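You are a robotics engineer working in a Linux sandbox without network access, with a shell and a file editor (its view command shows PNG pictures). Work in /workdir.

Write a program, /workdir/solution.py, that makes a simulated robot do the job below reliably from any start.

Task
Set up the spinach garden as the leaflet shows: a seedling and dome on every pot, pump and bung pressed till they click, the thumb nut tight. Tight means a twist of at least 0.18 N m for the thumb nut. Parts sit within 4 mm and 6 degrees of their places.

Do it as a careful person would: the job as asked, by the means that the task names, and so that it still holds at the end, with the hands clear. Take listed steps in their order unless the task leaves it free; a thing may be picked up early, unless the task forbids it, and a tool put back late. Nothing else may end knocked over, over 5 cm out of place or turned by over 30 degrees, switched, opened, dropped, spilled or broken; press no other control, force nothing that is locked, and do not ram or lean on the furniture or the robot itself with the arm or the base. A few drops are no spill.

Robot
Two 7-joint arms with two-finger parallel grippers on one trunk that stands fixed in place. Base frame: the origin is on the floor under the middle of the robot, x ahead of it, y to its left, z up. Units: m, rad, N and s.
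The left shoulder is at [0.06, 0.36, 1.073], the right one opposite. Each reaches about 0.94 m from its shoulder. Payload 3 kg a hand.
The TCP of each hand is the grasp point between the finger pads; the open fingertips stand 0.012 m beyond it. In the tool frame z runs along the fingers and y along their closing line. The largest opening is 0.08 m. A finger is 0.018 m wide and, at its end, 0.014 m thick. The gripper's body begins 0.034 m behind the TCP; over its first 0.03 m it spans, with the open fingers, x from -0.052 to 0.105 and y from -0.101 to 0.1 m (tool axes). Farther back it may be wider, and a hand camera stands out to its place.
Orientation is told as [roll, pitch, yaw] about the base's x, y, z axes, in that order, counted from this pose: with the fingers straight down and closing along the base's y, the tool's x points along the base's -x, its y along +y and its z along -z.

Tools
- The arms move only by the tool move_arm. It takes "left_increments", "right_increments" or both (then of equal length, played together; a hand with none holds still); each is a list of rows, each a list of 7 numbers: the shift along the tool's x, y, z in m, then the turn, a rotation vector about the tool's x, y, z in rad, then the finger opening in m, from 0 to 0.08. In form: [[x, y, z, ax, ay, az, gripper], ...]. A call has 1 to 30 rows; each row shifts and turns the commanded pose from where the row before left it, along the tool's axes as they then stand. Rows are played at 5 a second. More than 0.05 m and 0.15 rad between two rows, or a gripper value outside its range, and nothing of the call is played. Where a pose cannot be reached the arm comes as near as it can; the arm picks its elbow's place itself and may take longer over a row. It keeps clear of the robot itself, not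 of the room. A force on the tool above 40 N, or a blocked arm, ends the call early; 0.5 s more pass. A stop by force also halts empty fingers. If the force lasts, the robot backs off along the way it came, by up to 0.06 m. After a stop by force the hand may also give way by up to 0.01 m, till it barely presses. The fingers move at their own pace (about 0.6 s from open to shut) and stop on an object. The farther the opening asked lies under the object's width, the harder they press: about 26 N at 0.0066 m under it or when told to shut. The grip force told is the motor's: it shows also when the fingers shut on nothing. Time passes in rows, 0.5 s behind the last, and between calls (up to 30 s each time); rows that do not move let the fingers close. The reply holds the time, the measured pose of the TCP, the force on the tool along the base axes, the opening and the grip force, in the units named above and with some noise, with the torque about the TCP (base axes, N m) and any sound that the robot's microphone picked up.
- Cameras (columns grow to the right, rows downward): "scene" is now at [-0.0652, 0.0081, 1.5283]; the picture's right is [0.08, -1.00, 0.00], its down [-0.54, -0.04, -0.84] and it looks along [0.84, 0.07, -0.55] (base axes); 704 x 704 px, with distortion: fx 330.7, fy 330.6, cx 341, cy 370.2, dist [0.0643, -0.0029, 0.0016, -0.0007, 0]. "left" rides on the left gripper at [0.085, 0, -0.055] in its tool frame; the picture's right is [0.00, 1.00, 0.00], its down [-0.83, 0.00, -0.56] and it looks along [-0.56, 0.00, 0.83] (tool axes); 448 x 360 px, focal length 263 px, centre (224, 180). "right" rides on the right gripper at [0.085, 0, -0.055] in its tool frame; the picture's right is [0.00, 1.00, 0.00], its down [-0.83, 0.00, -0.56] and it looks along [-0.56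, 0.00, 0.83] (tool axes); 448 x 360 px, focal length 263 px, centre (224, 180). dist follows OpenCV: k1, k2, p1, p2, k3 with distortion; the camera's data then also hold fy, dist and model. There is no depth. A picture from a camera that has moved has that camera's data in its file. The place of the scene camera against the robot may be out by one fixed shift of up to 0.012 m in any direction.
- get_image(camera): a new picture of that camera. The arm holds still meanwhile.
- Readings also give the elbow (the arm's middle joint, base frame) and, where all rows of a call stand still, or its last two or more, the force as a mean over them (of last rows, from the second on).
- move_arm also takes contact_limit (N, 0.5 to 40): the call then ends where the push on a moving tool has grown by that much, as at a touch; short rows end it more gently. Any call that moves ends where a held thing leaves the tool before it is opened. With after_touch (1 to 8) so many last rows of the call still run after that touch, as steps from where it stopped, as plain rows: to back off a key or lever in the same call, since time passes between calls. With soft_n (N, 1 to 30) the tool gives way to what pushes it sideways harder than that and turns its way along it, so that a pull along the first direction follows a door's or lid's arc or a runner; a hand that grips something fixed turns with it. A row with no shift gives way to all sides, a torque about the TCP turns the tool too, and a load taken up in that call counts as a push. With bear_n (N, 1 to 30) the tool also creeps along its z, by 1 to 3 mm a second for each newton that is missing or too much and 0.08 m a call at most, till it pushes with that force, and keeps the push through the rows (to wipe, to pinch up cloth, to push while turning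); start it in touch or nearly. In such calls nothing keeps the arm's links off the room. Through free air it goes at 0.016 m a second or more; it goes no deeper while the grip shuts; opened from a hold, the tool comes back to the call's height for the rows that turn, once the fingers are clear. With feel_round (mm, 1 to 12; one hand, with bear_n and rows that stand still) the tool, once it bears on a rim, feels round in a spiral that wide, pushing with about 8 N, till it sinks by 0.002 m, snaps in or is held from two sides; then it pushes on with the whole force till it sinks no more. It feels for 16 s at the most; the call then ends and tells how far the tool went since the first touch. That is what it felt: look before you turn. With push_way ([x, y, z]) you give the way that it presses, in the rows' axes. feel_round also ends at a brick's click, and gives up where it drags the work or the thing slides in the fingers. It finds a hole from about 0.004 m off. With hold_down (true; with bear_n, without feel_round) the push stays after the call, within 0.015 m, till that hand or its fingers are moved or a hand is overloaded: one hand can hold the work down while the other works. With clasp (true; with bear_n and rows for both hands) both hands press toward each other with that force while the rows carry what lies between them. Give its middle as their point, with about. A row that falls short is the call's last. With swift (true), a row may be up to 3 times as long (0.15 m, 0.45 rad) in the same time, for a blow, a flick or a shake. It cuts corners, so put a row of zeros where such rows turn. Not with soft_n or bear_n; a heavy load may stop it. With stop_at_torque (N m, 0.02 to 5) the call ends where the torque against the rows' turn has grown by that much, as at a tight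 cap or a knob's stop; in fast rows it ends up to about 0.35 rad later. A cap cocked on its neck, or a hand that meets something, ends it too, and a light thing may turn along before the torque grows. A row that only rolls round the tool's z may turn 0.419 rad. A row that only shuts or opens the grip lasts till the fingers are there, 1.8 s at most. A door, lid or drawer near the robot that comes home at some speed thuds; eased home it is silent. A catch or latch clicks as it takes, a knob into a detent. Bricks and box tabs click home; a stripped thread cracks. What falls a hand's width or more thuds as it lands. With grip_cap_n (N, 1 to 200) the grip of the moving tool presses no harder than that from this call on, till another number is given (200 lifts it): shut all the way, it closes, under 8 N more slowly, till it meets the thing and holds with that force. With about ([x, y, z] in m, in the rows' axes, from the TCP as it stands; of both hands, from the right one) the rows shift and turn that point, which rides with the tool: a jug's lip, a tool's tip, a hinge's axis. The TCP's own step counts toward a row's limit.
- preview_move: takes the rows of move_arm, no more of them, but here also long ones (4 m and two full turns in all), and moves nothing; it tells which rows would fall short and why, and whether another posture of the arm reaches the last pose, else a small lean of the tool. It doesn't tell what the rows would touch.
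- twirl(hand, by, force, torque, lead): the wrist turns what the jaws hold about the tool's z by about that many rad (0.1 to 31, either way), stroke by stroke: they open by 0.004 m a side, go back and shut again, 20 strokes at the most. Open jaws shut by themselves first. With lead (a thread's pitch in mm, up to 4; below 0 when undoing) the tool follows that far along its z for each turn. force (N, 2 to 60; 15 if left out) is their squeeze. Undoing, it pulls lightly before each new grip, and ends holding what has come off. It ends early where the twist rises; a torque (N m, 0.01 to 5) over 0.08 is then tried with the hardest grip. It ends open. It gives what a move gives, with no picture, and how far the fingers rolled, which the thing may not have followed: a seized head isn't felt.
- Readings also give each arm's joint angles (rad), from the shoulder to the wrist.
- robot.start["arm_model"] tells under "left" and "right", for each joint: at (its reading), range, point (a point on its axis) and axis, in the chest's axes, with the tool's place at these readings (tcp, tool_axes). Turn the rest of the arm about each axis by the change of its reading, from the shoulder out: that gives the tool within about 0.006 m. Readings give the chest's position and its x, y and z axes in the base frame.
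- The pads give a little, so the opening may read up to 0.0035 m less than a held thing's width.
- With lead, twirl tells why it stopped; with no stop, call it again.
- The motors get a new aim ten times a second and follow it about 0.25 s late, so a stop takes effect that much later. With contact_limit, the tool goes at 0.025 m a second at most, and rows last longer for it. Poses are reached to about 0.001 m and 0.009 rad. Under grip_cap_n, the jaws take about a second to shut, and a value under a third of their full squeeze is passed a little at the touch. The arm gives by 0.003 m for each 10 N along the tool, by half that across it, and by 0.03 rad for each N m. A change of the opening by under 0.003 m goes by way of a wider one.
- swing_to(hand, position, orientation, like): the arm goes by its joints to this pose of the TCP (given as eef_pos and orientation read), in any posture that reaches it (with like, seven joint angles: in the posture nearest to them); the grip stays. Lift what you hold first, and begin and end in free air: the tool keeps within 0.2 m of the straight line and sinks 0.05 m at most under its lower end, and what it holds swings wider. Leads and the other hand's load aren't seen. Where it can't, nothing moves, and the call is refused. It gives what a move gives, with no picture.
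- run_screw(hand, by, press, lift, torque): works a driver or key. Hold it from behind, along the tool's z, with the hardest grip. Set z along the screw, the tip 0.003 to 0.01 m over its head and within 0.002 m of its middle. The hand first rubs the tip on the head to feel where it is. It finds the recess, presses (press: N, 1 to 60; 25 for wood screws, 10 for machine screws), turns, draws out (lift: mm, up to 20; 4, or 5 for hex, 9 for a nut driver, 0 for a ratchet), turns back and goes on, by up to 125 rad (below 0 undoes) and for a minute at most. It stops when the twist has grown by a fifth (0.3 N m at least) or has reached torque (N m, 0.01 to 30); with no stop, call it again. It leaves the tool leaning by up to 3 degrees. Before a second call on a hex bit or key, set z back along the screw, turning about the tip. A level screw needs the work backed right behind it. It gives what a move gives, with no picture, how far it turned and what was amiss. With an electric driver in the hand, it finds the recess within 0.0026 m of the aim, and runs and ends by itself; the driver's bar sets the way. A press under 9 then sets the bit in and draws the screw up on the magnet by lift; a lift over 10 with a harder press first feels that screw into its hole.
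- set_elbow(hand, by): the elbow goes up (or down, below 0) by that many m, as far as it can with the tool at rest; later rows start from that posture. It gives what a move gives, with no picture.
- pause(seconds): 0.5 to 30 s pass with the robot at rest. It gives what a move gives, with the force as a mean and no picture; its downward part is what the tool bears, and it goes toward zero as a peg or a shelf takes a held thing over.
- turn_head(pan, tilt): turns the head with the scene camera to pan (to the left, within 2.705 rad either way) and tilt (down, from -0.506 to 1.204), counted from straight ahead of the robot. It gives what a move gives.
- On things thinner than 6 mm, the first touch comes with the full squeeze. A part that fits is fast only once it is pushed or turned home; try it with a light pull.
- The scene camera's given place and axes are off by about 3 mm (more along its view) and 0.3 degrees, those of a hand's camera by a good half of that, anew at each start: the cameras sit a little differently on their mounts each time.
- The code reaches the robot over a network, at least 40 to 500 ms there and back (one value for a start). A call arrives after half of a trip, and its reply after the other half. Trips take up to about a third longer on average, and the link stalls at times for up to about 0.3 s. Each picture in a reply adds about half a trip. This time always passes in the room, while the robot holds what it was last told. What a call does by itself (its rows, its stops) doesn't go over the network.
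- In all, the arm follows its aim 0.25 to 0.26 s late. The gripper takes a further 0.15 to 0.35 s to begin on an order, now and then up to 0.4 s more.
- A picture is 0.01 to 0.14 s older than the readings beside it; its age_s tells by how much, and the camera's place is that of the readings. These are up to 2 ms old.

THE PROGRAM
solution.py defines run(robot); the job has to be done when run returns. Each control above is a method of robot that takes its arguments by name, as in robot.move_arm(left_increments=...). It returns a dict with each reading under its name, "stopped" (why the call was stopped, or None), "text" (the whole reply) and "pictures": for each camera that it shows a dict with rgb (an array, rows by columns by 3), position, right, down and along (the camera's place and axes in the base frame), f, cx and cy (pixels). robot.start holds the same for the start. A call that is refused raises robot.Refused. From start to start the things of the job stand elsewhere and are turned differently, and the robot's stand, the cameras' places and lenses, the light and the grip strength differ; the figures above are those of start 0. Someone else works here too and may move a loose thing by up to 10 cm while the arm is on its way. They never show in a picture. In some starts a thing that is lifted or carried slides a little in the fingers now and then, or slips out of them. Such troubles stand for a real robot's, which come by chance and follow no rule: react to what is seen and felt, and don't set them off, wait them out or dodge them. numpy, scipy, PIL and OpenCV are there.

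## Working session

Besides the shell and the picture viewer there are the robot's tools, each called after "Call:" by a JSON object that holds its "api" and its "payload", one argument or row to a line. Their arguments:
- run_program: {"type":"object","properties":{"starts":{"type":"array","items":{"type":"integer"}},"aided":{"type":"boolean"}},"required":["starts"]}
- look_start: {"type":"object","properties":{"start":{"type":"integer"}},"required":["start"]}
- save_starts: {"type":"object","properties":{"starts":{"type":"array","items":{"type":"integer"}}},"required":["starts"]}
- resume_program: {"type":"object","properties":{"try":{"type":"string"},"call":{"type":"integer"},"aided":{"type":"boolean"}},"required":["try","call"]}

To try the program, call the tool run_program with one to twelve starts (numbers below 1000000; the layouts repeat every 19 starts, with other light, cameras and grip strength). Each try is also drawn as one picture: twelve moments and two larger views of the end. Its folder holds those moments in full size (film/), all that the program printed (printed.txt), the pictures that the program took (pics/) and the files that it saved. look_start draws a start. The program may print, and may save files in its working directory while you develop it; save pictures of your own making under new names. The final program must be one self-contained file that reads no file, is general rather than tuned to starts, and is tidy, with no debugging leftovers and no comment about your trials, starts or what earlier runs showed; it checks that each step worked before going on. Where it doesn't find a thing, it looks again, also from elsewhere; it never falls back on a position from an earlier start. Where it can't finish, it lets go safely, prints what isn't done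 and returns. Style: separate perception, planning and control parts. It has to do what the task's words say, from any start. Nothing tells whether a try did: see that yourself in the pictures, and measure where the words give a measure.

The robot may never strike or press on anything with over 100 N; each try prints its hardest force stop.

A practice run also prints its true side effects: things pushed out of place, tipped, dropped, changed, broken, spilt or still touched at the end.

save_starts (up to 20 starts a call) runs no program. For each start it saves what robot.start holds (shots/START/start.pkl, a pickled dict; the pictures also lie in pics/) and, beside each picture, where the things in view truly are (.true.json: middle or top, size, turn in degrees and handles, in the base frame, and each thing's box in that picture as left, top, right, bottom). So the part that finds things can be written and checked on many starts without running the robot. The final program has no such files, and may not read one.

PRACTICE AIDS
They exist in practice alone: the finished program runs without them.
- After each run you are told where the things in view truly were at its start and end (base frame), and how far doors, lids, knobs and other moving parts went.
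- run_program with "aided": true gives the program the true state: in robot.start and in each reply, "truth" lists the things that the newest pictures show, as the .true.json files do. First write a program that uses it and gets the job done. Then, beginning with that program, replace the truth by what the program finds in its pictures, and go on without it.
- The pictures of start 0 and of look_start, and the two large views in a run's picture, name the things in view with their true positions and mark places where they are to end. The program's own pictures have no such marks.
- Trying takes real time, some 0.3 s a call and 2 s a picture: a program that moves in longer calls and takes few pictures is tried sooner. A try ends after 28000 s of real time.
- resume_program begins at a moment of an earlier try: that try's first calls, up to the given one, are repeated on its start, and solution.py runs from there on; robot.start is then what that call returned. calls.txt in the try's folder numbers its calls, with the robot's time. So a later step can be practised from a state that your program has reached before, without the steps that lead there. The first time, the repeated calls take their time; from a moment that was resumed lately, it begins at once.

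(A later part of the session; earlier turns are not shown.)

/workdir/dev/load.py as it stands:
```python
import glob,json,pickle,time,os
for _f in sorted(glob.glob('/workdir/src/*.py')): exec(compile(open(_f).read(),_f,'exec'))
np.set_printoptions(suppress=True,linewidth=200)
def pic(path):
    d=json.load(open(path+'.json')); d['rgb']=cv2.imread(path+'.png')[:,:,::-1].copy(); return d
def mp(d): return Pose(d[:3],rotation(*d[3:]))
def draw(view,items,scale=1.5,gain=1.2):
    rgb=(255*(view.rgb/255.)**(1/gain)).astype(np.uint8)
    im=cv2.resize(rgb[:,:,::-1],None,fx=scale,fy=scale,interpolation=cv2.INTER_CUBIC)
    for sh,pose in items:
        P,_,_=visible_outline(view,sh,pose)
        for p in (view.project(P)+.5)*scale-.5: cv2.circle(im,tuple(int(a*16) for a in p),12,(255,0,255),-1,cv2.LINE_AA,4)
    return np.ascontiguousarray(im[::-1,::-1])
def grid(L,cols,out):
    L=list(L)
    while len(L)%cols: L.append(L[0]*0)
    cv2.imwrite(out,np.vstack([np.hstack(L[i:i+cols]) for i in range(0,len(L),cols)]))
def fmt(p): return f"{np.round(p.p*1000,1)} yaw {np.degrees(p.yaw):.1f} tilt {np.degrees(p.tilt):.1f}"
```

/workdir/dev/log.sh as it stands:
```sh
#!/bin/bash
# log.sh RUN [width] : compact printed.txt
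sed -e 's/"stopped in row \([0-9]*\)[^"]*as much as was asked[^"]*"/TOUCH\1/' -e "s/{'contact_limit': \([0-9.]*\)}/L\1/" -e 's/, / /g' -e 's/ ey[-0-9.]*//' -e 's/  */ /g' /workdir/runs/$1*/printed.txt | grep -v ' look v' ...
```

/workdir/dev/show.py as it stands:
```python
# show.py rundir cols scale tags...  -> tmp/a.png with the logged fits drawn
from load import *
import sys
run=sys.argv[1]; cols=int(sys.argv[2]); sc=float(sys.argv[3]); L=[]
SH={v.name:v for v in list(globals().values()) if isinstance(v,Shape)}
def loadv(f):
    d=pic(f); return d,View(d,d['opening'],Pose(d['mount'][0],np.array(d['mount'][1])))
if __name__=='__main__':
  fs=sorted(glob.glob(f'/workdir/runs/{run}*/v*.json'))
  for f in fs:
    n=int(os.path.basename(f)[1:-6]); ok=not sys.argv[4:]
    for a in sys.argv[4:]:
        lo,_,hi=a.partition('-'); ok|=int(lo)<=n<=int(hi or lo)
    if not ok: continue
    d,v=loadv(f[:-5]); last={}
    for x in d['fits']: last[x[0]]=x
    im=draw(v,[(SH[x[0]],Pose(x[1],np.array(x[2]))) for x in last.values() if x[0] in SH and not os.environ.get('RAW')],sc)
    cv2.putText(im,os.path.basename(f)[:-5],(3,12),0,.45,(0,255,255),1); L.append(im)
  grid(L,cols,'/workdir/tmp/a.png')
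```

Call:
{"api": "run_program", "payload": {
  "starts": [106,107,108,109,110,111,112,113]
}}

```text
start 106: the program ran to its end; ended at 692 s after 371 calls; force stops 0; side effects: none; picture: runs/033_start106/film.png
truly, at the start (base frame, m): garden tank middle [0.843, 0.012, 0.778], turned -98.0 degrees; planting deck middle [0.687, 0.354, 0.77], turned -86.0 degrees; net pot middle [0.602, -0.198, 0.77], turned -90.0 degrees; spinach seedling middle [0.669, -0.198, 0.781], turned -90.0 degrees; seedling dome middle [0.737, -0.197, 0.773], turned -90.0 degrees; net pot middle [0.603, -0.266, 0.77], turned -90.0 degrees; spinach seedling middle [0.669, -0.266, 0.781], turned -90.0 degrees; seedling dome middle [0.737, -0.265, 0.773], turned -90.0 degrees; net pot middle [0.603, -0.334, 0.77], turned -90.0 degrees; spinach seedling middle [0.67, -0.334, 0.781], turned -90.0 degrees; seedling dome middle [0.738, -0.333, 0.773], turned -90.0 degrees; net pot middle [0.604, -0.402, 0.77], turned -90.0 degrees; spinach seedling middle [0.671, -0.402, 0.781], turned -90.0 degrees; seedling dome middle [0.739, -0.401, 0.773], turned -90.0 degrees; level stick middle [0.805, -0.197, 0.781], turned -90.0 degrees; lamp post middle [0.873, -0.298, 0.85], turned -90.0 degrees
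truly, at the end (base frame, m): garden tank middle [0.649, -0.005, 0.778], turned -89.0 degrees; planting deck middle [0.634, -0.006, 0.82], turned -89.0 degrees; net pot middle [0.652, 0.078, 0.804], turned -89.0 degrees; spinach seedling middle [0.652, 0.079, 0.819], turned -89.0 degrees; seedling dome middle [0.653, 0.078, 0.842], turned -89.0 degrees; net pot middle [0.654, 0.023, 0.804], turned -89.0 degrees; spinach seedling middle [0.654, 0.024, 0.819], turned -89.0 degrees; seedling dome middle [0.654, 0.023, 0.842], turned -89.0 degrees; net pot middle [0.655, -0.033, 0.804], turned -89.0 degrees; spinach seedling middle [0.655, -0.033, 0.819], turned -89.0 degrees; seedling dome middle [0.655, -0.033, 0.842], turned -89.0 degrees; net pot middle [0.656, -0.089, 0.804], turned -89.0 degrees; spinach seedling middle [0.657, -0.088, 0.819], turned -89.0 degrees; seedling dome middle [0.656, -0.089, 0.842], turned -89.0 degrees; level stick middle [0.595, 0.068, 0.797], turned -89.0 degrees; lamp post middle [0.72, -0.004, 0.868], turned -89.0 degrees
4] y1.0 t0.0 d[-4.6 -0.7 -0. ] m0.80 v1.00
seen thumb nut [-4.6 -0.7 -0. ] 0.0 0.8 1.0
    fit lamp: [651.4  -4.2 939.2] y-0.6 t1.8 d[ 0.7  0.9 -0.5] m0.95 v0.86
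seen lamp [-0.9  0.9 -2.2] 1.8 0.95 0.86
  #371 t692.2 r 18  p[663.1, -275.9, 1030.0] o[0.005, -0.002, 1.571] F[0.3, -0.46, -0.19] M[0.02, 0.02, -0.03] w79.7/0.1 ey-0.33 
ALL DONE
The garden is set up.
====================================================================================================================================================================================================================================================================================================================================================================================================================================================================================================================================================================================================================================================================================================================================================================================================================================================================================================================================================================================================================================================================================================================================================================================================================================================================================================================================================================================================================================================================================================================================================================================================================================================================================================================================================================================================================================================================================================================================================================================================================================================================================================================================================================================
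tight 0.0 0.27 #356; ALL DONE #371

start 107: the program ran to its end; ended at 821 s after 400 calls; force stops 0; side effects: none; picture: runs/033_start107/film.png
truly, at the start (base frame, m): garden tank middle [0.85, 0.053, 0.778], turned -90.0 degrees; planting deck middle [0.669, 0.351, 0.77], turned -90.0 degrees; net pot middle [0.62, -0.173, 0.77], turned -90.0 degrees; spinach seedling middle [0.687, -0.173, 0.781], turned -90.0 degrees; seedling dome middle [0.755, -0.173, 0.773], turned -90.0 degrees; net pot middle [0.62, -0.241, 0.77], turned -90.0 degrees; spinach seedling middle [0.687, -0.241, 0.781], turned -90.0 degrees; seedling dome middle [0.755, -0.241, 0.773], turned -90.0 degrees; net pot middle [0.62, -0.309, 0.77], turned -90.0 degrees; spinach seedling middle [0.687, -0.309, 0.781], turned -90.0 degrees; seedling dome middle [0.755, -0.309, 0.773], turned -90.0 degrees; net pot middle [0.62, -0.377, 0.77], turned -90.0 degrees; spinach seedling middle [0.687, -0.377, 0.781], turned -90.0 degrees; seedling dome middle [0.755, -0.377, 0.773], turned -90.0 degrees; level stick middle [0.823, -0.173, 0.781], turned -90.0 degrees; lamp post middle [0.89, -0.275, 0.85], turned -90.0 degrees
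truly, at the end (base frame, m): garden tank middle [0.666, 0.02, 0.778], turned -90.0 degrees; planting deck middle [0.652, 0.02, 0.82], turned -89.0 degrees; net pot middle [0.671, 0.105, 0.804], turned -90.0 degrees; spinach seedling middle [0.67, 0.106, 0.819], turned -89.0 degrees; seedling dome middle [0.672, 0.105, 0.842], turned -90.0 degrees; net pot middle [0.671, 0.048, 0.804], turned -91.0 degrees; spinach seedling middle [0.669, 0.048, 0.819], turned -90.0 degrees; seedling dome middle [0.671, 0.049, 0.842], turned -90.0 degrees; net pot middle [0.671, -0.008, 0.804], turned -90.0 degrees; spinach seedling middle [0.671, -0.008, 0.819], turned -90.0 degrees; seedling dome middle [0.671, -0.009, 0.842], turned -90.0 degrees; net pot middle [0.673, -0.064, 0.804], turned -89.0 degrees; spinach seedling middle [0.674, -0.063, 0.819], turned -90.0 degrees; seedling dome middle [0.674, -0.065, 0.842], turned -90.0 degrees; level stick middle [0.613, 0.095, 0.797], turned -89.0 degrees; lamp post middle [0.737, 0.02, 0.868], turned -90.0 degrees
.4] y0.3 t0.0 d[-0.8 -0.2 -0. ] m0.87 v1.00
seen thumb nut [-0.8 -0.2 -0. ] 0.0 0.87 1.0
    fit lamp: [668.3  20.1 939.2] y-0.6 t1.6 d[ 4.6  0.6 -0.5] m0.97 v0.82
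seen lamp [ 3.1  0.6 -2.2] 1.6 0.97 0.82
  #400 t821.3 r 18  p[677.1, -249.5, 1030.4] o[0.0, 0.002, 1.571] F[0.07, 0.16, -0.02] M[-0.02, -0.02, 0.02] w79.8/0.0 ey-0.33 
ALL DONE
The garden is set up.
====================================================================================================================================================================================================================================================================================================================================================================================================================================================================================================================================================================================================================================================================================================================================================================================================================================================================================================================================================================================================================================================================================================================================================================================================================================================================================================================================================================================================================================================================================================================================================================================================================================================================================================================================================================================================================================================================================================================================================================================================================================================================================================================================================================================
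tight 0.0 0.27 #387; ALL DONE #400

start 108: the program ran to its end; ended at 719 s after 387 calls; force stops 0; side effects: none; picture: runs/033_start108/film.png
truly, at the start (base frame, m): garden tank middle [0.8, 0.026, 0.778], turned -94.0 degrees; planting deck middle [0.702, 0.323, 0.77], turned -90.0 degrees; net pot middle [0.62, -0.173, 0.77], turned -90.0 degrees; spinach seedling middle [0.687, -0.173, 0.781], turned -90.0 degrees; seedling dome middle [0.755, -0.173, 0.773], turned -90.0 degrees; net pot middle [0.62, -0.241, 0.77], turned -90.0 degrees; spinach seedling middle [0.687, -0.241, 0.781], turned -90.0 degrees; seedling dome middle [0.755, -0.241, 0.773], turned -90.0 degrees; net pot middle [0.62, -0.309, 0.77], turned -90.0 degrees; spinach seedling middle [0.687, -0.309, 0.781], turned -90.0 degrees; seedling dome middle [0.755, -0.309, 0.773], turned -90.0 degrees; net pot middle [0.62, -0.377, 0.77], turned -90.0 degrees; spinach seedling middle [0.687, -0.377, 0.781], turned -90.0 degrees; seedling dome middle [0.755, -0.377, 0.773], turned -90.0 degrees; level stick middle [0.823, -0.173, 0.781], turned -90.0 degrees; lamp post middle [0.89, -0.275, 0.85], turned -90.0 degrees
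truly, at the end (base frame, m): garden tank middle [0.665, 0.018, 0.778], turned -90.0 degrees; planting deck middle [0.65, 0.018, 0.82], turned -90.0 degrees; net pot middle [0.67, 0.103, 0.804], turned -90.0 degrees; spinach seedling middle [0.67, 0.104, 0.819], turned -90.0 degrees; seedling dome middle [0.67, 0.102, 0.842], turned -90.0 degrees; net pot middle [0.67, 0.046, 0.804], turned -90.0 degrees; spinach seedling middle [0.67, 0.046, 0.819], turned -90.0 degrees; seedling dome middle [0.67, 0.046, 0.842], turned -90.0 degrees; net pot middle [0.67, -0.009, 0.804], turned -90.0 degrees; spinach seedling middle [0.67, -0.009, 0.819], turned -90.0 degrees; seedling dome middle [0.67, -0.01, 0.842], turned -90.0 degrees; net pot middle [0.67, -0.066, 0.804], turned -90.0 degrees; spinach seedling middle [0.671, -0.066, 0.819], turned -94.0 degrees; seedling dome middle [0.671, -0.066, 0.842], turned -90.0 degrees; level stick middle [0.613, 0.093, 0.797], turned -89.0 degrees; lamp post middle [0.736, 0.017, 0.868], turned -90.0 degrees
v1.00
seen thumb nut [-4.8  0.1 -0. ] 0.0 0.84 1.0
    fit lamp: [667.2  19.5 939.2] y-1.9 t1.7 d[ 0.3  2.6 -0.5] m0.95 v0.87
seen lamp [-1.2  2.5 -2.2] 1.7 0.95 0.87
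  #387 t718.6 r 18  p[679.7, -253.6, 1030.3] o[0.0, -0.002, 1.571] F[0.39, 0.02, -0.31] M[0.0, -0.03, 0.0] w80.0/0.1 ey-0.34 
ALL DONE
The garden is set up.
====================================================================================================================================================================================================================================================================================================================================================================================================================================================================================================================================================================================================================================================================================================================================================================================================================================================================================================================================================================================================================================================================================================================================================================================================================================================================================================================================================================================================================================================================================================================================================================================================================================================================================================================================================================================================================================================================================================================================================================================================================================================================================================================================================================================
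pump it slipped out of the fingers #16; tight 0.0 0.28 #374; ALL DONE #387

start 109: the program ran to its end; ended at 756 s after 401 calls; force stops 0; side effects: none; picture: runs/033_start109/film.png
truly, at the start (base frame, m): garden tank middle [0.837, 0.051, 0.778], turned -89.0 degrees; planting deck middle [0.692, 0.356, 0.77], turned -91.0 degrees; net pot middle [0.603, -0.205, 0.77], turned -81.0 degrees; spinach seedling middle [0.669, -0.194, 0.781], turned -81.0 degrees; seedling dome middle [0.736, -0.183, 0.773], turned -81.0 degrees; net pot middle [0.614, -0.272, 0.77], turned -81.0 degrees; spinach seedling middle [0.68, -0.261, 0.781], turned -81.0 degrees; seedling dome middle [0.747, -0.25, 0.773], turned -81.0 degrees; net pot middle [0.625, -0.339, 0.77], turned -81.0 degrees; spinach seedling middle [0.691, -0.328, 0.781], turned -81.0 degrees; seedling dome middle [0.758, -0.317, 0.773], turned -81.0 degrees; net pot middle [0.636, -0.406, 0.77], turned -81.0 degrees; spinach seedling middle [0.702, -0.395, 0.781], turned -81.0 degrees; seedling dome middle [0.769, -0.384, 0.773], turned -81.0 degrees; level stick middle [0.803, -0.172, 0.781], turned -81.0 degrees; lamp post middle [0.886, -0.262, 0.85], turned -81.0 degrees
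truly, at the end (base frame, m): garden tank middle [0.667, -0.001, 0.778], turned -89.0 degrees; planting deck middle [0.652, -0.002, 0.82], turned -89.0 degrees; net pot middle [0.672, 0.083, 0.804], turned -75.0 degrees; spinach seedling middle [0.672, 0.084, 0.819], turned -89.0 degrees; seedling dome middle [0.672, 0.084, 0.842], turned -89.0 degrees; net pot middle [0.672, 0.027, 0.804], turned -89.0 degrees; spinach seedling middle [0.672, 0.028, 0.819], turned -86.0 degrees; seedling dome middle [0.671, 0.027, 0.842], turned -89.0 degrees; net pot middle [0.673, -0.03, 0.804], turned -89.0 degrees; spinach seedling middle [0.673, -0.03, 0.819], turned -88.0 degrees; seedling dome middle [0.673, -0.03, 0.842], turned -89.0 degrees; net pot middle [0.673, -0.086, 0.804], turned -89.0 degrees; spinach seedling middle [0.674, -0.086, 0.819], turned -89.0 degrees; seedling dome middle [0.673, -0.086, 0.842], turned -89.0 degrees; level stick middle [0.614, 0.072, 0.797], turned -94.0 degrees; lamp post middle [0.737, 0.0, 0.868], turned -89.0 degrees
959.4] y0.7 t0.0 d[-3.8 -0.5 -0. ] m0.82 v1.00
seen thumb nut [-3.8 -0.5 -0. ] 0.0 0.82 1.0
    fit lamp: [668.7   0.1 939.6] y-0.9 t1.5 d[-0.3  1.  -0.1] m0.87 v0.86
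seen lamp [-1.8  1.  -1.8] 1.5 0.87 0.86
  #401 t756.4 r 18  p[682.7, -272.9, 1030.3] o[0.0, 0.0, 1.576] F[-0.2, -0.29, -0.09] M[0.0, -0.01, 0.04] w79.4/0.0 ey-0.33 
ALL DONE
The garden is set up.
====================================================================================================================================================================================================================================================================================================================================================================================================================================================================================================================================================================================================================================================================================================================================================================================================================================================================================================================================================================================================================================================================================================================================================================================================================================================================================================================================================================================================================================================================================================================================================================================================================================================================================================================================================================================================================================================================================================================================================================================================================================================================================================================================================================================
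tight 0.0 0.24 #388; ALL DONE #401

start 110: the program ran to its end; ended at 776 s after 381 calls; force stops 0; side effects: none; picture: runs/033_start110/film.png
truly, at the start (base frame, m): garden tank middle [0.84, 0.02, 0.778], turned -90.0 degrees; planting deck middle [0.682, 0.32, 0.77], turned -94.0 degrees; net pot middle [0.606, -0.157, 0.77], turned -90.0 degrees; spinach seedling middle [0.673, -0.157, 0.781], turned -90.0 degrees; seedling dome middle [0.741, -0.157, 0.773], turned -90.0 degrees; net pot middle [0.606, -0.225, 0.77], turned -90.0 degrees; spinach seedling middle [0.673, -0.225, 0.781], turned -90.0 degrees; seedling dome middle [0.741, -0.225, 0.773], turned -90.0 degrees; net pot middle [0.606, -0.293, 0.77], turned -90.0 degrees; spinach seedling middle [0.673, -0.293, 0.781], turned -90.0 degrees; seedling dome middle [0.741, -0.293, 0.773], turned -90.0 degrees; net pot middle [0.605, -0.361, 0.77], turned -90.0 degrees; spinach seedling middle [0.672, -0.361, 0.781], turned -90.0 degrees; seedling dome middle [0.74, -0.361, 0.773], turned -90.0 degrees; level stick middle [0.809, -0.158, 0.781], turned -90.0 degrees; lamp post middle [0.876, -0.26, 0.85], turned -90.0 degrees
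truly, at the end (base frame, m): garden tank middle [0.654, 0.025, 0.778], turned -91.0 degrees; planting deck middle [0.64, 0.025, 0.82], turned -91.0 degrees; net pot middle [0.66, 0.109, 0.804], turned -90.0 degrees; spinach seedling middle [0.661, 0.11, 0.819], turned -90.0 degrees; seedling dome middle [0.66, 0.109, 0.842], turned -90.0 degrees; net pot middle [0.66, 0.054, 0.804], turned -91.0 degrees; spinach seedling middle [0.66, 0.054, 0.819], turned -91.0 degrees; seedling dome middle [0.661, 0.053, 0.842], turned -91.0 degrees; net pot middle [0.66, -0.002, 0.804], turned -91.0 degrees; spinach seedling middle [0.66, -0.001, 0.819], turned -90.0 degrees; seedling dome middle [0.66, -0.003, 0.842], turned -91.0 degrees; net pot middle [0.659, -0.058, 0.804], turned -91.0 degrees; spinach seedling middle [0.66, -0.058, 0.819], turned -90.0 degrees; seedling dome middle [0.659, -0.058, 0.842], turned -91.0 degrees; level stick middle [0.603, 0.101, 0.797], turned -102.0 degrees; lamp post middle [0.725, 0.024, 0.868], turned -91.0 degrees
v1.00
seen thumb nut [-3.7 -1.   0. ] 0.0 0.89 1.0
    fit lamp: [657.3  25.3 939.5] y-2.3 t1.6 d[ 0.1  0.1 -0.2] m0.97 v0.85
seen lamp [-1.4  0.2 -1.9] 1.6 0.97 0.85
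  #381 t775.4 r 18  p[669.0, -244.9, 1029.3] o[0.0, -0.002, 1.569] F[0.06, 0.06, -0.15] M[0.05, 0.0, 0.02] w80.0/0.0 ey-0.34 
ALL DONE
The garden is set up.
====================================================================================================================================================================================================================================================================================================================================================================================================================================================================================================================================================================================================================================================================================================================================================================================================================================================================================================================================================================================================================================================================================================================================================================================================================================================================================================================================================================================================================================================================================================================================================================================================================================================================================================================================================================================================================================================================================================================================================================================================================================================================================================================================================================================
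pump it slipped out of the fingers #15; tight 0.0 0.26 #366; ALL DONE #381

start 111: the program ran to its end; ended at 1143 s after 115 calls; force stops 0; side effects: none; picture: runs/033_start111/film.png
truly, at the start (base frame, m): garden tank middle [0.865, 0.03, 0.778], turned -94.0 degrees; planting deck middle [0.667, 0.366, 0.77], turned -100.0 degrees; net pot middle [0.618, -0.177, 0.77], turned -92.0 degrees; spinach seedling middle [0.685, -0.179, 0.781], turned -92.0 degrees; seedling dome middle [0.753, -0.181, 0.773], turned -92.0 degrees; net pot middle [0.616, -0.245, 0.77], turned -92.0 degrees; spinach seedling middle [0.683, -0.247, 0.781], turned -92.0 degrees; seedling dome middle [0.751, -0.249, 0.773], turned -92.0 degrees; net pot middle [0.614, -0.312, 0.77], turned -92.0 degrees; spinach seedling middle [0.681, -0.315, 0.781], turned -92.0 degrees; seedling dome middle [0.749, -0.317, 0.773], turned -92.0 degrees; net pot middle [0.612, -0.38, 0.77], turned -92.0 degrees; spinach seedling middle [0.679, -0.383, 0.781], turned -92.0 degrees; seedling dome middle [0.747, -0.385, 0.773], turned -92.0 degrees; level stick middle [0.821, -0.183, 0.781], turned -92.0 degrees; lamp post middle [0.885, -0.287, 0.85], turned -92.0 degrees
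truly, at the end (base frame, m): garden tank middle [0.663, 0.013, 0.778], turned -93.0 degrees; planting deck middle [0.667, 0.366, 0.77], turned -100.0 degrees; net pot middle [0.618, -0.177, 0.77], turned -92.0 degrees; spinach seedling middle [0.685, -0.179, 0.781], turned -92.0 degrees; seedling dome middle [0.753, -0.181, 0.773], turned -92.0 degrees; net pot middle [0.616, -0.245, 0.77], turned -92.0 degrees; spinach seedling middle [0.683, -0.247, 0.781], turned -92.0 degrees; seedling dome middle [0.72, -0.249, 0.773], turned -99.0 degrees; net pot middle [0.614, -0.312, 0.77], turned -92.0 degrees; spinach seedling middle [0.681, -0.315, 0.781], turned -92.0 degrees; seedling dome middle [0.749, -0.317, 0.773], turned -92.0 degrees; net pot middle [0.612, -0.38, 0.77], turned -92.0 degrees; spinach seedling middle [0.679, -0.383, 0.781], turned -92.0 degrees; seedling dome middle [0.747, -0.385, 0.773], turned -92.0 degrees; level stick middle [0.821, -0.183, 0.781], turned -92.0 degrees; lamp post middle [0.885, -0.287, 0.85], turned -92.0 degrees
===========================================================================================================================================================================================================================================================================================================================================================================================================================================================================================================================================================================================================================================================================================================================================================================================================================================================================================================================================================================================================================================================================================================================================================================================================================================================================================================================================================================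======================================================================================================================================================================================================================================================================================================================================================================================================================================================================================================================================================================================
pump it slipped out of the fingers #16; pump the right arm did not get where it was sent (out of reach) #46; pump the right arm did not get where it was sent (out of reach) #48; pump the right arm did not get where it was sent (out of reach) #66; pump the right arm did not get where it was sent (out of reach) #68; pump the right arm did not get where it was sent (out of reach) #87; pump the right arm did not get where it was sent (out of reach) #89; pump the right arm did not get where it was sent (out of reach) #108; Stopped at the pump: the right arm did not get where it was sent (out of reach). #114

start 112: the program ran to its end; ended at 508 s after 270 calls; force stops 0; side effects: none; picture: runs/033_start112/film.png
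truly, at the start (base frame, m): garden tank middle [0.865, 0.038, 0.778], turned -95.0 degrees; planting deck middle [0.691, 0.334, 0.77], turned -88.0 degrees; net pot middle [0.605, -0.19, 0.77], turned -84.0 degrees; spinach seedling middle [0.672, -0.183, 0.781], turned -84.0 degrees; seedling dome middle [0.739, -0.175, 0.773], turned -84.0 degrees; net pot middle [0.613, -0.258, 0.77], turned -84.0 degrees; spinach seedling middle [0.679, -0.25, 0.781], turned -84.0 degrees; seedling dome middle [0.747, -0.242, 0.773], turned -84.0 degrees; net pot middle [0.62, -0.325, 0.77], turned -84.0 degrees; spinach seedling middle [0.687, -0.318, 0.781], turned -84.0 degrees; seedling dome middle [0.754, -0.31, 0.773], turned -84.0 degrees; net pot middle [0.628, -0.393, 0.77], turned -84.0 degrees; spinach seedling middle [0.695, -0.385, 0.781], turned -84.0 degrees; seedling dome middle [0.762, -0.378, 0.773], turned -84.0 degrees; level stick middle [0.807, -0.167, 0.781], turned -84.0 degrees; lamp post middle [0.885, -0.261, 0.85], turned -84.0 degrees
truly, at the end (base frame, m): garden tank middle [0.665, 0.007, 0.778], turned -88.0 degrees; planting deck middle [0.65, 0.007, 0.82], turned -88.0 degrees; net pot middle [0.668, 0.091, 0.804], turned -88.0 degrees; spinach seedling middle [0.669, 0.092, 0.819], turned -88.0 degrees; seedling dome middle [0.669, 0.091, 0.842], turned -88.0 degrees; net pot middle [0.669, 0.035, 0.804], turned -87.0 degrees; spinach seedling middle [0.67, 0.036, 0.819], turned -87.0 degrees; seedling dome middle [0.669, 0.035, 0.842], turned -79.0 degrees; net pot middle [0.672, -0.02, 0.804], turned -88.0 degrees; spinach seedling middle [0.673, -0.02, 0.819], turned -87.0 degrees; seedling dome middle [0.672, -0.02, 0.842],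 turned -88.0 degrees; net pot middle [0.673, -0.077, 0.804], turned -88.0 degrees; spinach seedling middle [0.673, -0.076, 0.819], turned -88.0 degrees; seedling dome middle [0.739, -0.265, 0.769], turned -97.0 degrees; level stick middle [0.611, 0.081, 0.797], turned -88.0 degrees; lamp post middle [0.885, -0.261, 0.85], turned -84.0 degrees
==================================================================================================================================================================================================================================================================================================================================================================================================================================================================================================================================================================================================================================================================================================================================================================================================================================================================================================================================================================================================================================================================================================================================================================================================================================================================================================================================================
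rm on something outside); the commanded pose is now the measured one) #252; dome 4 the right arm did not get where it was sent (stopped in row 2 (right hand): the arm was blocked; the commanded pose is now the measured one) #253; dome 4 the right arm did not get where it was sent (stopped in row 3 (right hand): the arm was blocked; the commanded pose is now the measured one) #255; dome 4 the right arm did not get where it was sent (stopped in row 3 (right hand): the arm was blocked (forearm on something outside); the commanded pose is now the measured one) #257; dome 4 the right arm did not get where it was sent (stopped in row 2 (right hand): the arm was blocked; the commanded pose is now the measured one) #258; dome 4 the right arm did not get where it was sent (stopped in row 3 (right hand): the arm was blocked; the commanded pose is now the measured one) #260; dome 4 the right arm did not get where it was sent (stopped in row 2 (right hand): the arm was blocked; the commanded pose is now the measured one) #261; Stopped at the dome 4: the right arm did not get where it was sent (stopped in row 2 (right hand): the arm was blocked; the commanded pose is now the measured one). #269

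start 113: the program ran to its end; ended at 714 s after 371 calls; force stops 0; side effects: none; picture: runs/033_start113/film.png
truly, at the start (base frame, m): garden tank middle [0.834, 0.032, 0.778], turned -93.0 degrees; planting deck middle [0.668, 0.327, 0.77], turned -84.0 degrees; net pot middle [0.612, -0.182, 0.77], turned -88.0 degrees; spinach seedling middle [0.679, -0.18, 0.781], turned -88.0 degrees; seedling dome middle [0.747, -0.178, 0.773], turned -88.0 degrees; net pot middle [0.614, -0.25, 0.77], turned -88.0 degrees; spinach seedling middle [0.681, -0.248, 0.781], turned -88.0 degrees; seedling dome middle [0.749, -0.246, 0.773], turned -88.0 degrees; net pot middle [0.616, -0.318, 0.77], turned -88.0 degrees; spinach seedling middle [0.683, -0.316, 0.781], turned -88.0 degrees; seedling dome middle [0.751, -0.314, 0.773], turned -88.0 degrees; net pot middle [0.619, -0.386, 0.77], turned -88.0 degrees; spinach seedling middle [0.686, -0.384, 0.781], turned -88.0 degrees; seedling dome middle [0.754, -0.382, 0.773], turned -88.0 degrees; level stick middle [0.815, -0.175, 0.781], turned -88.0 degrees; lamp post middle [0.885, -0.275, 0.85], turned -88.0 degrees
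truly, at the end (base frame, m): garden tank middle [0.665, 0.01, 0.778], turned -88.0 degrees; planting deck middle [0.65, 0.01, 0.82], turned -88.0 degrees; net pot middle [0.668, 0.095, 0.804], turned -88.0 degrees; spinach seedling middle [0.669, 0.096, 0.819], turned -88.0 degrees; seedling dome middle [0.669, 0.096, 0.842], turned -88.0 degrees; net pot middle [0.67, 0.039, 0.804], turned -88.0 degrees; spinach seedling middle [0.671, 0.039, 0.819], turned -88.0 degrees; seedling dome middle [0.67, 0.038, 0.842], turned -88.0 degrees; net pot middle [0.672, -0.017, 0.804], turned -90.0 degrees; spinach seedling middle [0.672, -0.016, 0.819], turned -89.0 degrees; seedling dome middle [0.673, -0.017, 0.842], turned -89.0 degrees; net pot middle [0.674, -0.073, 0.804], turned -88.0 degrees; spinach seedling middle [0.675, -0.072, 0.819], turned -88.0 degrees; seedling dome middle [0.675, -0.073, 0.842], turned -88.0 degrees; level stick middle [0.61, 0.084, 0.797], turned -87.0 degrees; lamp post middle [0.735, 0.013, 0.868], turned -88.0 degrees
] y2.1 t0.0 d[-3.3 -0.6  0. ] m0.92 v1.00
seen thumb nut [-3.3 -0.6  0. ] 0.0 0.92 1.0
    fit lamp: [667.7  13.3 939.5] y-1.1 t1.6 d[-0.3  2.8 -0.2] m0.98 v0.86
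seen lamp [-1.8  2.7 -1.9] 1.6 0.98 0.86
  #371 t714.4 r 18  p[680.3, -260.8, 1028.7] o[-0.002, -0.002, 1.573] F[-0.12, 0.13, -0.28] M[0.0, 0.01, 0.04] w80.2/0.0 ey-0.33 
ALL DONE
The garden is set up.
====================================================================================================================================================================================================================================================================================================================================================================================================================================================================================================================================================================================================================================================================================================================================================================================================================================================================================================================================================================================================================================================================================================================================================================================================================================================================================================================================================================================================================================================================================================================================================================================================================================================================================================================================================================================================================================================================================================================================================================================================================================================================================================================================================================================
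tight 0.0 0.26 #358; ALL DONE #371
```

```bash
cd /workdir; dev/log.sh 033_start111 200 | awk '/== pump/{f=1} f' | grep -v 'search r180\|fallen[0-9]' | head -64
```

```text
== pump (after call 8)
 #9 t27.1 r 16 p[813.8 -384.6 823.9] o[0.001 0.003 -0.028] F[0.0 -0.18 -0.38] M[0.03 0.02 -0.01] w23.8/0.0 
 fit pump: [ 814.1 -386.8 748. ] y-1.5 t0.0 d[ 0.8 -0.6 -0. ] m0.90 v1.00
 #11 t28.2 r 1 p[815.3 -385.5 812.5] o[0.001 0.002 -0.028] F[0.1 -0.8 -0.4] M[-0.02 0.01 0.01] w23.8/0.1 
 #12 t30.0 r 6 L3.0 p[814.2 -386.9 791.7] o[0.001 0.003 -0.028] F[-0.3 0.1 -0.7] M[0.04 -0.03 -0.01] w23.8/0.1 
 #13 t31.4 r 1 {'grip_cap_n': 200} p[814.2 -386.9 791.6] o[0.001 0.002 -0.028] F[-0.12 0.04 0.27] M[0.02 0.03 0.0] w8.9/39.5 
 fit pump: [ 814. -386.7 748.3] y-2.0 t1.0 d[0.2 0. 0.6] m0.99 v0.56
 #15 t32.6 r 2 p[814.0 -387.0 806.1] o[0.001 0.003 -0.028] F[-0.5 0.3 -0.8] M[-0.01 0.02 -0.03] w8.9/39.4 
 #16 t35.8 r 22 p[810.0 -174.0 868.5] o[0.0 0.002 -0.038] F[-0.1 2.2 0.0] M[-0.16 -0.03 0.02] w0.0/30.0 ['stopped in row 11 (right hand): the held thing left the tool; the commanded pose is now the me
TROUBLE pump it slipped out of the fingers
 #17 t37.1 r 1 p[811.1 -178.4 900.6] o[-0.002 0.0 -0.044] F[-0.9 -1.1 -0.1] M[-0.01 0.0 -0.02] w24.1/0.0 
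 #18 t40.6 r 13 p[815.9 -390.4 825.5] o[-0.002 0.0 -0.031] F[0.13 -0.04 -0.16] M[0.02 -0.01 0.01] w24.1/0.1 
 fit pump: [ 814.1 -386.8 748. ] y-1.5 t0.0 d[0. 0. 0.] m0.00 v1.00
 search pump 0.007 nothing
 #20 t44.2 r 13 p[693.0 -281.9 1004.1] o[-0.003 -0.002 -0.005] F[-0.4 0.39 -0.01] M[-0.01 0.05 0.04] w80.0/0.2 
 #22 t65.4 r 18 p[812.4 -400.9 1002.6] o[0.002 0.005 1.569] F[-0.02 0.3 0.18] M[-0.03 -0.01 -0.04] w80.0/0.1 
 #24 t101.8 r 28 p[770.5 -174.3 1001.8] o[-0.003 0.002 -1.204] F[0.1 -0.06 -0.02] M[-0.01 -0.02 -0.02] w80.0/0.0 
 #26 t135.6 r 15 p[530.6 12.8 1003.7] o[-0.002 0.0 0.0] F[-0.04 0.18 -0.08] M[-0.03 0.0 0.01] w80.0/0.0 
 #28 t170.0 r 18 p[649.3 -104.4 1000.8] o[0.001 0.002 1.566] F[0.21 -0.3 -0.42] M[-0.02 -0.01 -0.03] w80.0/0.1 
 #30 t205.8 r 22 p[528.1 31.2 802.1] o[0.003 -0.302 0.009] F[0.02 0.24 -0.69] M[0.0 -0.01 0.01] w23.6/0.0 
 fit pump: [570.8 32.3 753.3] y-80.5 t106.7 d[ 3.5 -0.5 -0. ] m0.12 v0.99
 search pump 0.007 nothing
 #32 t209.5 r 12 p[571.7 -71.6 1001.6] o[-0.003 0.0 0.0] F[0.33 -0.13 0.05] M[-0.02 0.02 0.01] w79.9/0.0 
 #34 t230.0 r 18 p[689.2 -190.1 1002.3] o[0.0 0.004 1.573] F[0.04 -0.13 -0.18] M[0.01 -0.02 0.0] w79.9/0.0 
 #36 t266.4 r 28 p[645.6 38.4 1002.7] o[-0.003 -0.002 -1.202] F[-0.03 0.16 -0.05] M[0.01 -0.03 0.01] w79.9/0.1 
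 #38 t300.2 r 15 p[530.7 14.2 1002.3] o[-0.001 0.0 0.0] F[0.01 -0.14 0.01] M[-0.04 0.01 0.04] w79.9/0.1 
 #40 t334.6 r 18 p[647.1 -105.2 1002.2] o[-0.003 0.0 1.571] F[-0.02 -0.16 0.1] M[-0.02 0.02 0.03] w79.9/0.0 
 #42 t371.0 r 28 p[605.4 122.6 1001.5] o[-0.003 0.0 -1.199] F[-0.07 0.37 -0.06] M[0.02 0.02 0.0] w79.9/0.1 
 #44 t405.8 r 20 p[694.1 -384.4 1002.5] o[-0.001 0.002 -0.002] F[0.19 -0.45 0.09] M[-0.01 0.03 0.03] w79.9/0.0 
 #46 t440.2 r 18 p[815.2 -493.5 1003.3] o[-0.016 0.035 1.562] F[-8.48 18.79 0.31] M[-1.38 -0.6 -0.65] w79.9/0.0 
TROUBLE pump the right arm did not get where it was sent (out of reach)
 #47 t441.1 r 1 p[815.3 -491.9 1028.0] o[0.0 0.012 1.576] F[0.0 19.0 -6.3] M[-0.56 -0.22 -0.28] w79.9/0.0 
 #48 t448.6 r 28 p[517.4 25.8 821.3] o[0.031 -0.288 0.005] F[0.27 0.16 -0.3] M[-0.02 0.02 0.02] w23.9/0.2 
TROUBLE pump the right arm did not get where it was sent (out of reach)
 #49 t449.6 r 2 p[516.8 22.3 901.4] o[0.031 -0.288 0.005] F[0.4 0.1 0.0] M[-0.06 -0.02 -0.03] w23.9/0.0 
 #50 t456.5 r 30 p[525.6 29.7 834.4] o[0.002 0.398 -3.129] F[0.4 0.4 -0.6] M[0.0 -0.02 -0.01] w23.9/0.0 
 #51 t457.7 r 3 p[525.4 31.6 802.4] o[0.002 0.398 -3.131] F[-0.06 0.32 -0.8] M[0.03 -0.01 -0.04] w23.9/0.0 
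 fit pump: [566.6 35.9 753.3] y-75.3 t106.7 d[-0.7 3.1 -0. ] m0.15 v0.87
 search pump 0.007 nothing
 #53 t465.2 r 30 p[432.3 29.9 1002.3] o[0.003 -0.002 0.234] F[0.7 0.6 -0.6] M[-0.02 0.03 -0.02] w80.0/0.0 
 #54 t466.8 r 5 p[424.9 29.6 1002.3] o[0.003 -0.002 0.006] F[0.07 -0.06 -0.3] M[-0.01 0.0 0.0] w80.0/0.1 
 #56 t484.6 r 18 p[542.4 -87.9 1002.2] o[0.004 -0.003 1.571] F[-0.13 -0.18 -0.13] M[0.01 0.01 0.0] w80.0/0.0 
 #58 t519.0 r 18 p[530.6 13.8 1002.7] o[0.007 0.002 0.005] F[0.02 0.42 0.21] M[0.01 0.03 -0.01] w80.0/0.1 
 #60 t553.5 r 18 p[647.8 -104.0 1002.5] o[-0.002 0.002 1.574] F[0.06 0.17 0.25] M[-0.01 0.02 -0.04] w80.0/0.1 
 #62 t589.9 r 28 p[605.4 123.1 1003.3] o[0.002 0.002 -1.199] F[-0.28 0.04 0.45] M[0.01 -0.03 -0.01] w80.0/0.0 
 #64 t624.7 r 20 p[695.7 -385.9 1000.6] o[0.002 0.0 0.001] F[0.08 0.34 -0.04] M[0.03 0.0 0.0] w80.0/0.2 
 #66 t659.1 r 18 p[813.5 -492.9 1001.0] o[-0.012 0.026 1.561] F[-8.97 17.97 0.0] M[-1.26 -0.57 -0.73] w80.0/0.0 
TROUBLE pump the right arm did not get where it was sent (out of reach)
 #67 t659.9 r 1 p[815.4 -490.7 1022.9] o[0.003 -0.004 1.574] F[-3.1 22.8 -11.0] M[-0.39 -0.44 -0.65] w80.0/0.1 
 #68 t663.3 r 13 p[677.3 -270.7 1037.0] o[-0.003 0.0 1.571] F[-0.23 0.45 -0.21] M[0.01 0.01 -0.03] w80.0/0.1 
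TROUBLE pump the right arm did not get where it was sent (out of reach)
 #69 t664.1 r 1 p[678.2 -270.0 1067.1] o[-0.002 0.0 1.571] F[0.1 -1.7 0.2] M[0.01 0.03 0.0] w80.0/0.0 
 #70 t670.8 r 24 p[525.7 31.9 800.2] o[0.003 0.4 -3.136] F[0.24 0.13 -0.58] M[-0.01 0.04 -0.02] w24.0/0.1 
 fit pump: [568.5 33.3 753.3] y-79.1 t106.7 d[1.1 0.6 0. ] m0.14 v0.82
 search pump 0.007 nothing
 #72 t678.4 r 30 p[506.7 -106.8 1001.2] o[0.0 -0.003 0.227] F[0.3 -0.9 -0.3] M[0.01 0.01 0.06] w80.0/0.0 
 #73 t680.0 r 5 p[505.2 -117.4 1000.8] o[0.0 -0.003 0.0] F[0.09 -0.1 0.18] M[0.0 0.01 -0.04] w80.0/0.1 
 #75 t698.3 r 18 p[624.5 -235.6 1001.8] o[0.0 0.002 1.567] F[0.22 0.15 -0.09] M[0.0 -0.02 -0.01] w80.0/0.0 
 #77 t734.7 r 28 p[579.3 -6.7 1001.1] o[-0.002 -0.004 -1.197] F[-0.06 0.21 0.02] M[0.0 0.01 -0.03] w80.0/0.0 
 #79 t747.9 r 14 p[531.1 14.8 1001.2] o[-0.002 -0.002 0.002] F[0.04 -0.27 0.05] M[0.03 -0.03 0.01] w80.0/0.0 
 #81 t782.3 r 18 p[648.1 -103.9 1001.5] o[0.0 0.003 1.571] F[-0.14 -0.13 -0.29] M[-0.01 -0.01 0.0] w80.0/0.0 
 #83 t818.7 r 28 p[604.5 124.3 1003.0] o[-0.002 0.002 -1.193] F[0.04 0.47 0.17] M[0.01 -0.01 0.01] w80.0/0.0 
 #85 t853.5 r 20 p[696.1 -384.5 1002.3] o[0.002 0.0 0.0] F[-0.26 -0.08 0.01] M[-0.02 -0.01 0.0] w80.0/0.1 
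 #87 t887.9 r 18 p[813.7 -493.3 1002.9] o[-0.016 0.033 1.566] F[-7.57 16.74 0.44] M[-1.24 -0.48 -0.64] w80.0/0.0 
```

```bash
cd /workdir/dev; ls ../runs/033_start111/v*.png | xargs -n1 basename | tr '\n' ' '; python3 show.py 033_start111 3 1.2 10-30
```

```text
v002l.png v007l.png v010r.png v014r.png v019r.png v021r.png v023r.png v025r.png v027r.png v029r.png v031r.png v033r.png v035r.png v037r.png v039r.png v041r.png v043r.png v045r.png v052r.png v055r.png v057r.png v059r.png v061r.png v063r.png v065r.png v071r.png v074r.png v076r.png v078r.png v080r.png v082r.png v084r.png v086r.png v092r.png v095r.png v097r.png v099r.png v101r.png v103r.png v105r.png v107r.png v109l.png v110r.png 
```

View /workdir/tmp/a.png

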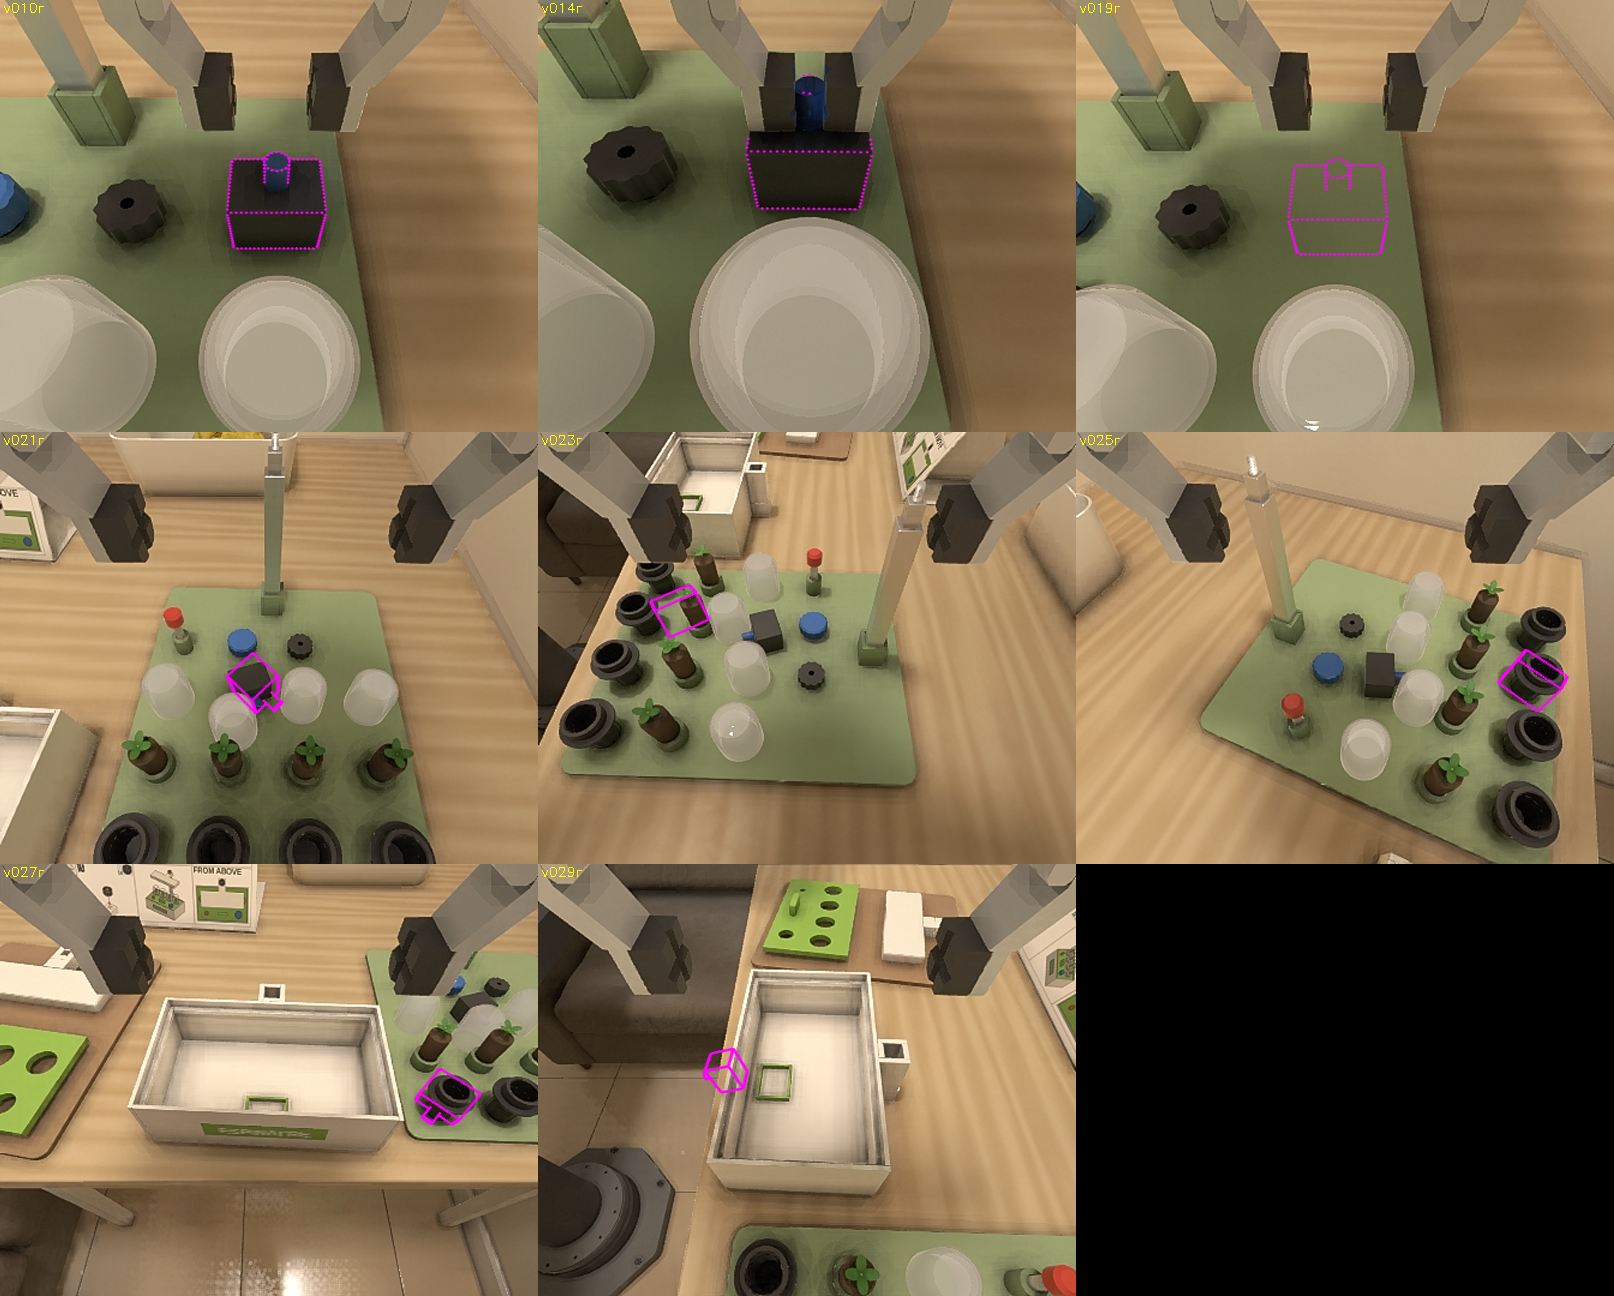

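```bash
cd /workdir; dev/log.sh 033_start112 200 | awk '/== dome 4/{f=1} f' | grep -v 'search r180\|fallen[0-9]' | head -30; grep -E '^  #2(3[5-9]|4[0-9]|5[0-3]) t' runs/033_start112/printed.txt | grep -o '^  #[0-9]*\|ey[-0-9.]*' | tr '\n' ' '
```

```text
== dome 4 (after call 229)
 #230 t422.2 r 17 p[762.5 -375.8 831.3] o[0.002 0.005 1.686] F[0.11 -0.17 -0.59] M[-0.03 0.01 0.02] w58.2/0.0 
 fit dome: [ 761.8 -377.1 748. ] y6.4 t0.0 d[-0.9 -0.1 0. ] m0.90 v1.00
 #232 t423.4 r 1 p[762.3 -375.2 819.6] o[0.0 0.005 1.686] F[-0.4 0.0 -0.1] M[-0.03 0.03 -0.01] w58.2/0.0 
 #233 t425.6 r 8 L3.0 p[762.0 -376.7 787.6] o[0.0 0.005 1.686] F[-0.6 -0.2 0.2] M[0.01 0.0 -0.01] w58.2/0.0 
 #234 t427.9 r 1 {'grip_cap_n': 10} p[762.1 -376.7 787.7] o[0.0 0.005 1.686] F[-0.03 0.03 0.05] M[0.0 0.0 0.0] w42.1/8.9 
 fit dome: [ 762. -377. 747.9] y6.4 t0.0 d[ 0. 0.1 -0.1] m0.72 v0.87
 #236 t429.2 r 2 p[762.5 -376.8 802.4] o[0.0 0.004 1.686] F[-0.5 -1.5 -0.1] M[-0.01 0.02 0.01] w42.1/8.6 
 #237 t433.1 r 16 p[676.4 -81.0 904.1] o[0.0 0.007 1.611] F[1.1 0.7 1.2] M[-0.03 -0.01 -0.03] w27.9/0.1 ['stopped in row 15 (right hand): the held thing left the tool; the commanded pose is now the me
TROUBLE dome 4 it slipped out of the fingers
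 #238 t434.5 r 1 p[676.9 -83.3 934.6] o[0.0 0.005 1.608] F[0.2 -0.6 -0.2] M[-0.02 -0.03 -0.01] w57.9/0.1 
 #239 t438.6 r 16 p[762.6 -377.4 826.8] o[0.002 -0.005 1.679] F[0.43 -0.1 -0.63] M[0.0 -0.01 -0.01] w57.9/0.1 
 fit dome: [ 765.5 -378.3 748. ] y6.4 t0.0 d[ 3.7 -1.2 0. ] m0.00 v1.00
 search r7 0.1s dome: [ 754.3 -378.3 748. ] y6.4 t0.0 d[-7.4 -1.2 0. ] m0.01 v1.00
 #241 t444.5 r 23 p[601.7 -229.5 1002.3] o[0.0 0.0 -0.005] F[-0.03 0.17 0.16] M[-0.02 -0.02 0.0] w79.7/0.0 
 #243 t457.4 r 18 p[718.1 -346.9 1000.7] o[0.002 -0.004 1.565] F[0.17 0.12 0.19] M[-0.02 -0.01 -0.03] w79.7/0.0 
 #245 t474.2 r 23 p[748.4 -153.6 879.5] o[-0.007 -0.297 -3.11] F[-0.05 0.12 -0.63] M[0.02 0.02 -0.01] w58.9/0.0 
 fit dome: [ 711.9 -151.1 771. ] y3.0 t90.2 d[ 1.4 -0.6 -0. ] m0.78 v1.00
 search r7 0.1s dome: [ 711.9 -151.1 771. ] y3.0 t90.2 d[ 1.4 -0.6 -0. ] m0.78 v1.00
 #247 t475.9 r 3 p[750.3 -150.9 831.4] o[-0.007 -0.297 -3.094] F[0.6 0.4 0.7] M[-0.03 -0.01 0.02] w58.9/0.0 
 #248 t479.8 r 16 L3.0 p[751.9 -150.2 771.0] o[-0.007 -0.298 -3.094] F[-0.6 -0.5 -0.7] M[0.0 -0.04 0.0] w58.9/0.1 
 #249 t482.3 r 1 {'grip_cap_n': 10} p[751.8 -150.2 770.8] o[-0.007 -0.298 -3.094] F[0.07 0.1 -0.09] M[0.02 0.02 -0.03] w41.1/7.7 
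 fit dome: [ 711.2 -152.2 770.9] y2.9 t92.4 d[ 0.5 -0.1 0. ] m0.72 v0.86
 #251 t483.7 r 2 p[752.1 -150.2 786.1] o[-0.007 -0.298 -3.094] F[0.3 -0.4 0.3] M[0.02 -0.01 -0.03] w41.1/7.8 
 #252 t489.5 r 30 p[707.7 -263.7 822.6] o[-0.026 0.646 -3.063] F[-0.2 0.2 0.0] M[0.0 -0.03 0.02] w41.1/7.8 ['the right forearm leant on something up to 24 N' 'stops so far: 1' 'stopped in row 20 (righ
TROUBLE dome 4 the right arm did not get where it was sent (stopped in row 20 (right hand): the arm was blocked (forearm on something outside); the commanded pose is now the measured one)
 #253 t490.5 r 2 p[707.5 -263.3 823.8] o[-0.028 0.646 -3.065] F[0.4 0.2 0.5] M[0.0 0.05 -0.04] w41.1/7.7 ['the right forearm leant on something up to 23 N' 'stops so far: 2' 'stopped in row 2 (right h
TROUBLE dome 4 the right arm did not get where it was sent (stopped in row 2 (right hand): the arm was blocked; the commanded pose is now the measured one)
 #254 t491.6 r 2 p[707.4 -264.4 843.1] o[-0.028 0.644 -3.065] F[-0.7 0.3 -0.3] M[0.0 0.0 0.01] w41.1/8.1 ['the right forearm leant on something up to 12 N' 'stops so far: 2']
 #255 t492.9 r 14 p[708.9 -264.1 819.7] o[-0.024 0.67 -3.061] F[-1.0 0.0 -0.4] M[0.01 -0.02 0.01] w41.1/7.7 ['the right forearm leant on something up to 14 N' 'stops so far: 3' 'stopped in row 3 (righ
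  #236 ey-0.40   #237 ey-0.29   #238 ey-0.30   #239 ey-0.39   #241 ey-0.34   #243 ey-0.37   #245 ey-0.32   #247 ey-0.31   #248 ey-0.31   #249 ey-0.31   #251 ey-0.31   #252 ey-0.49   #253 ey-0.49 
```

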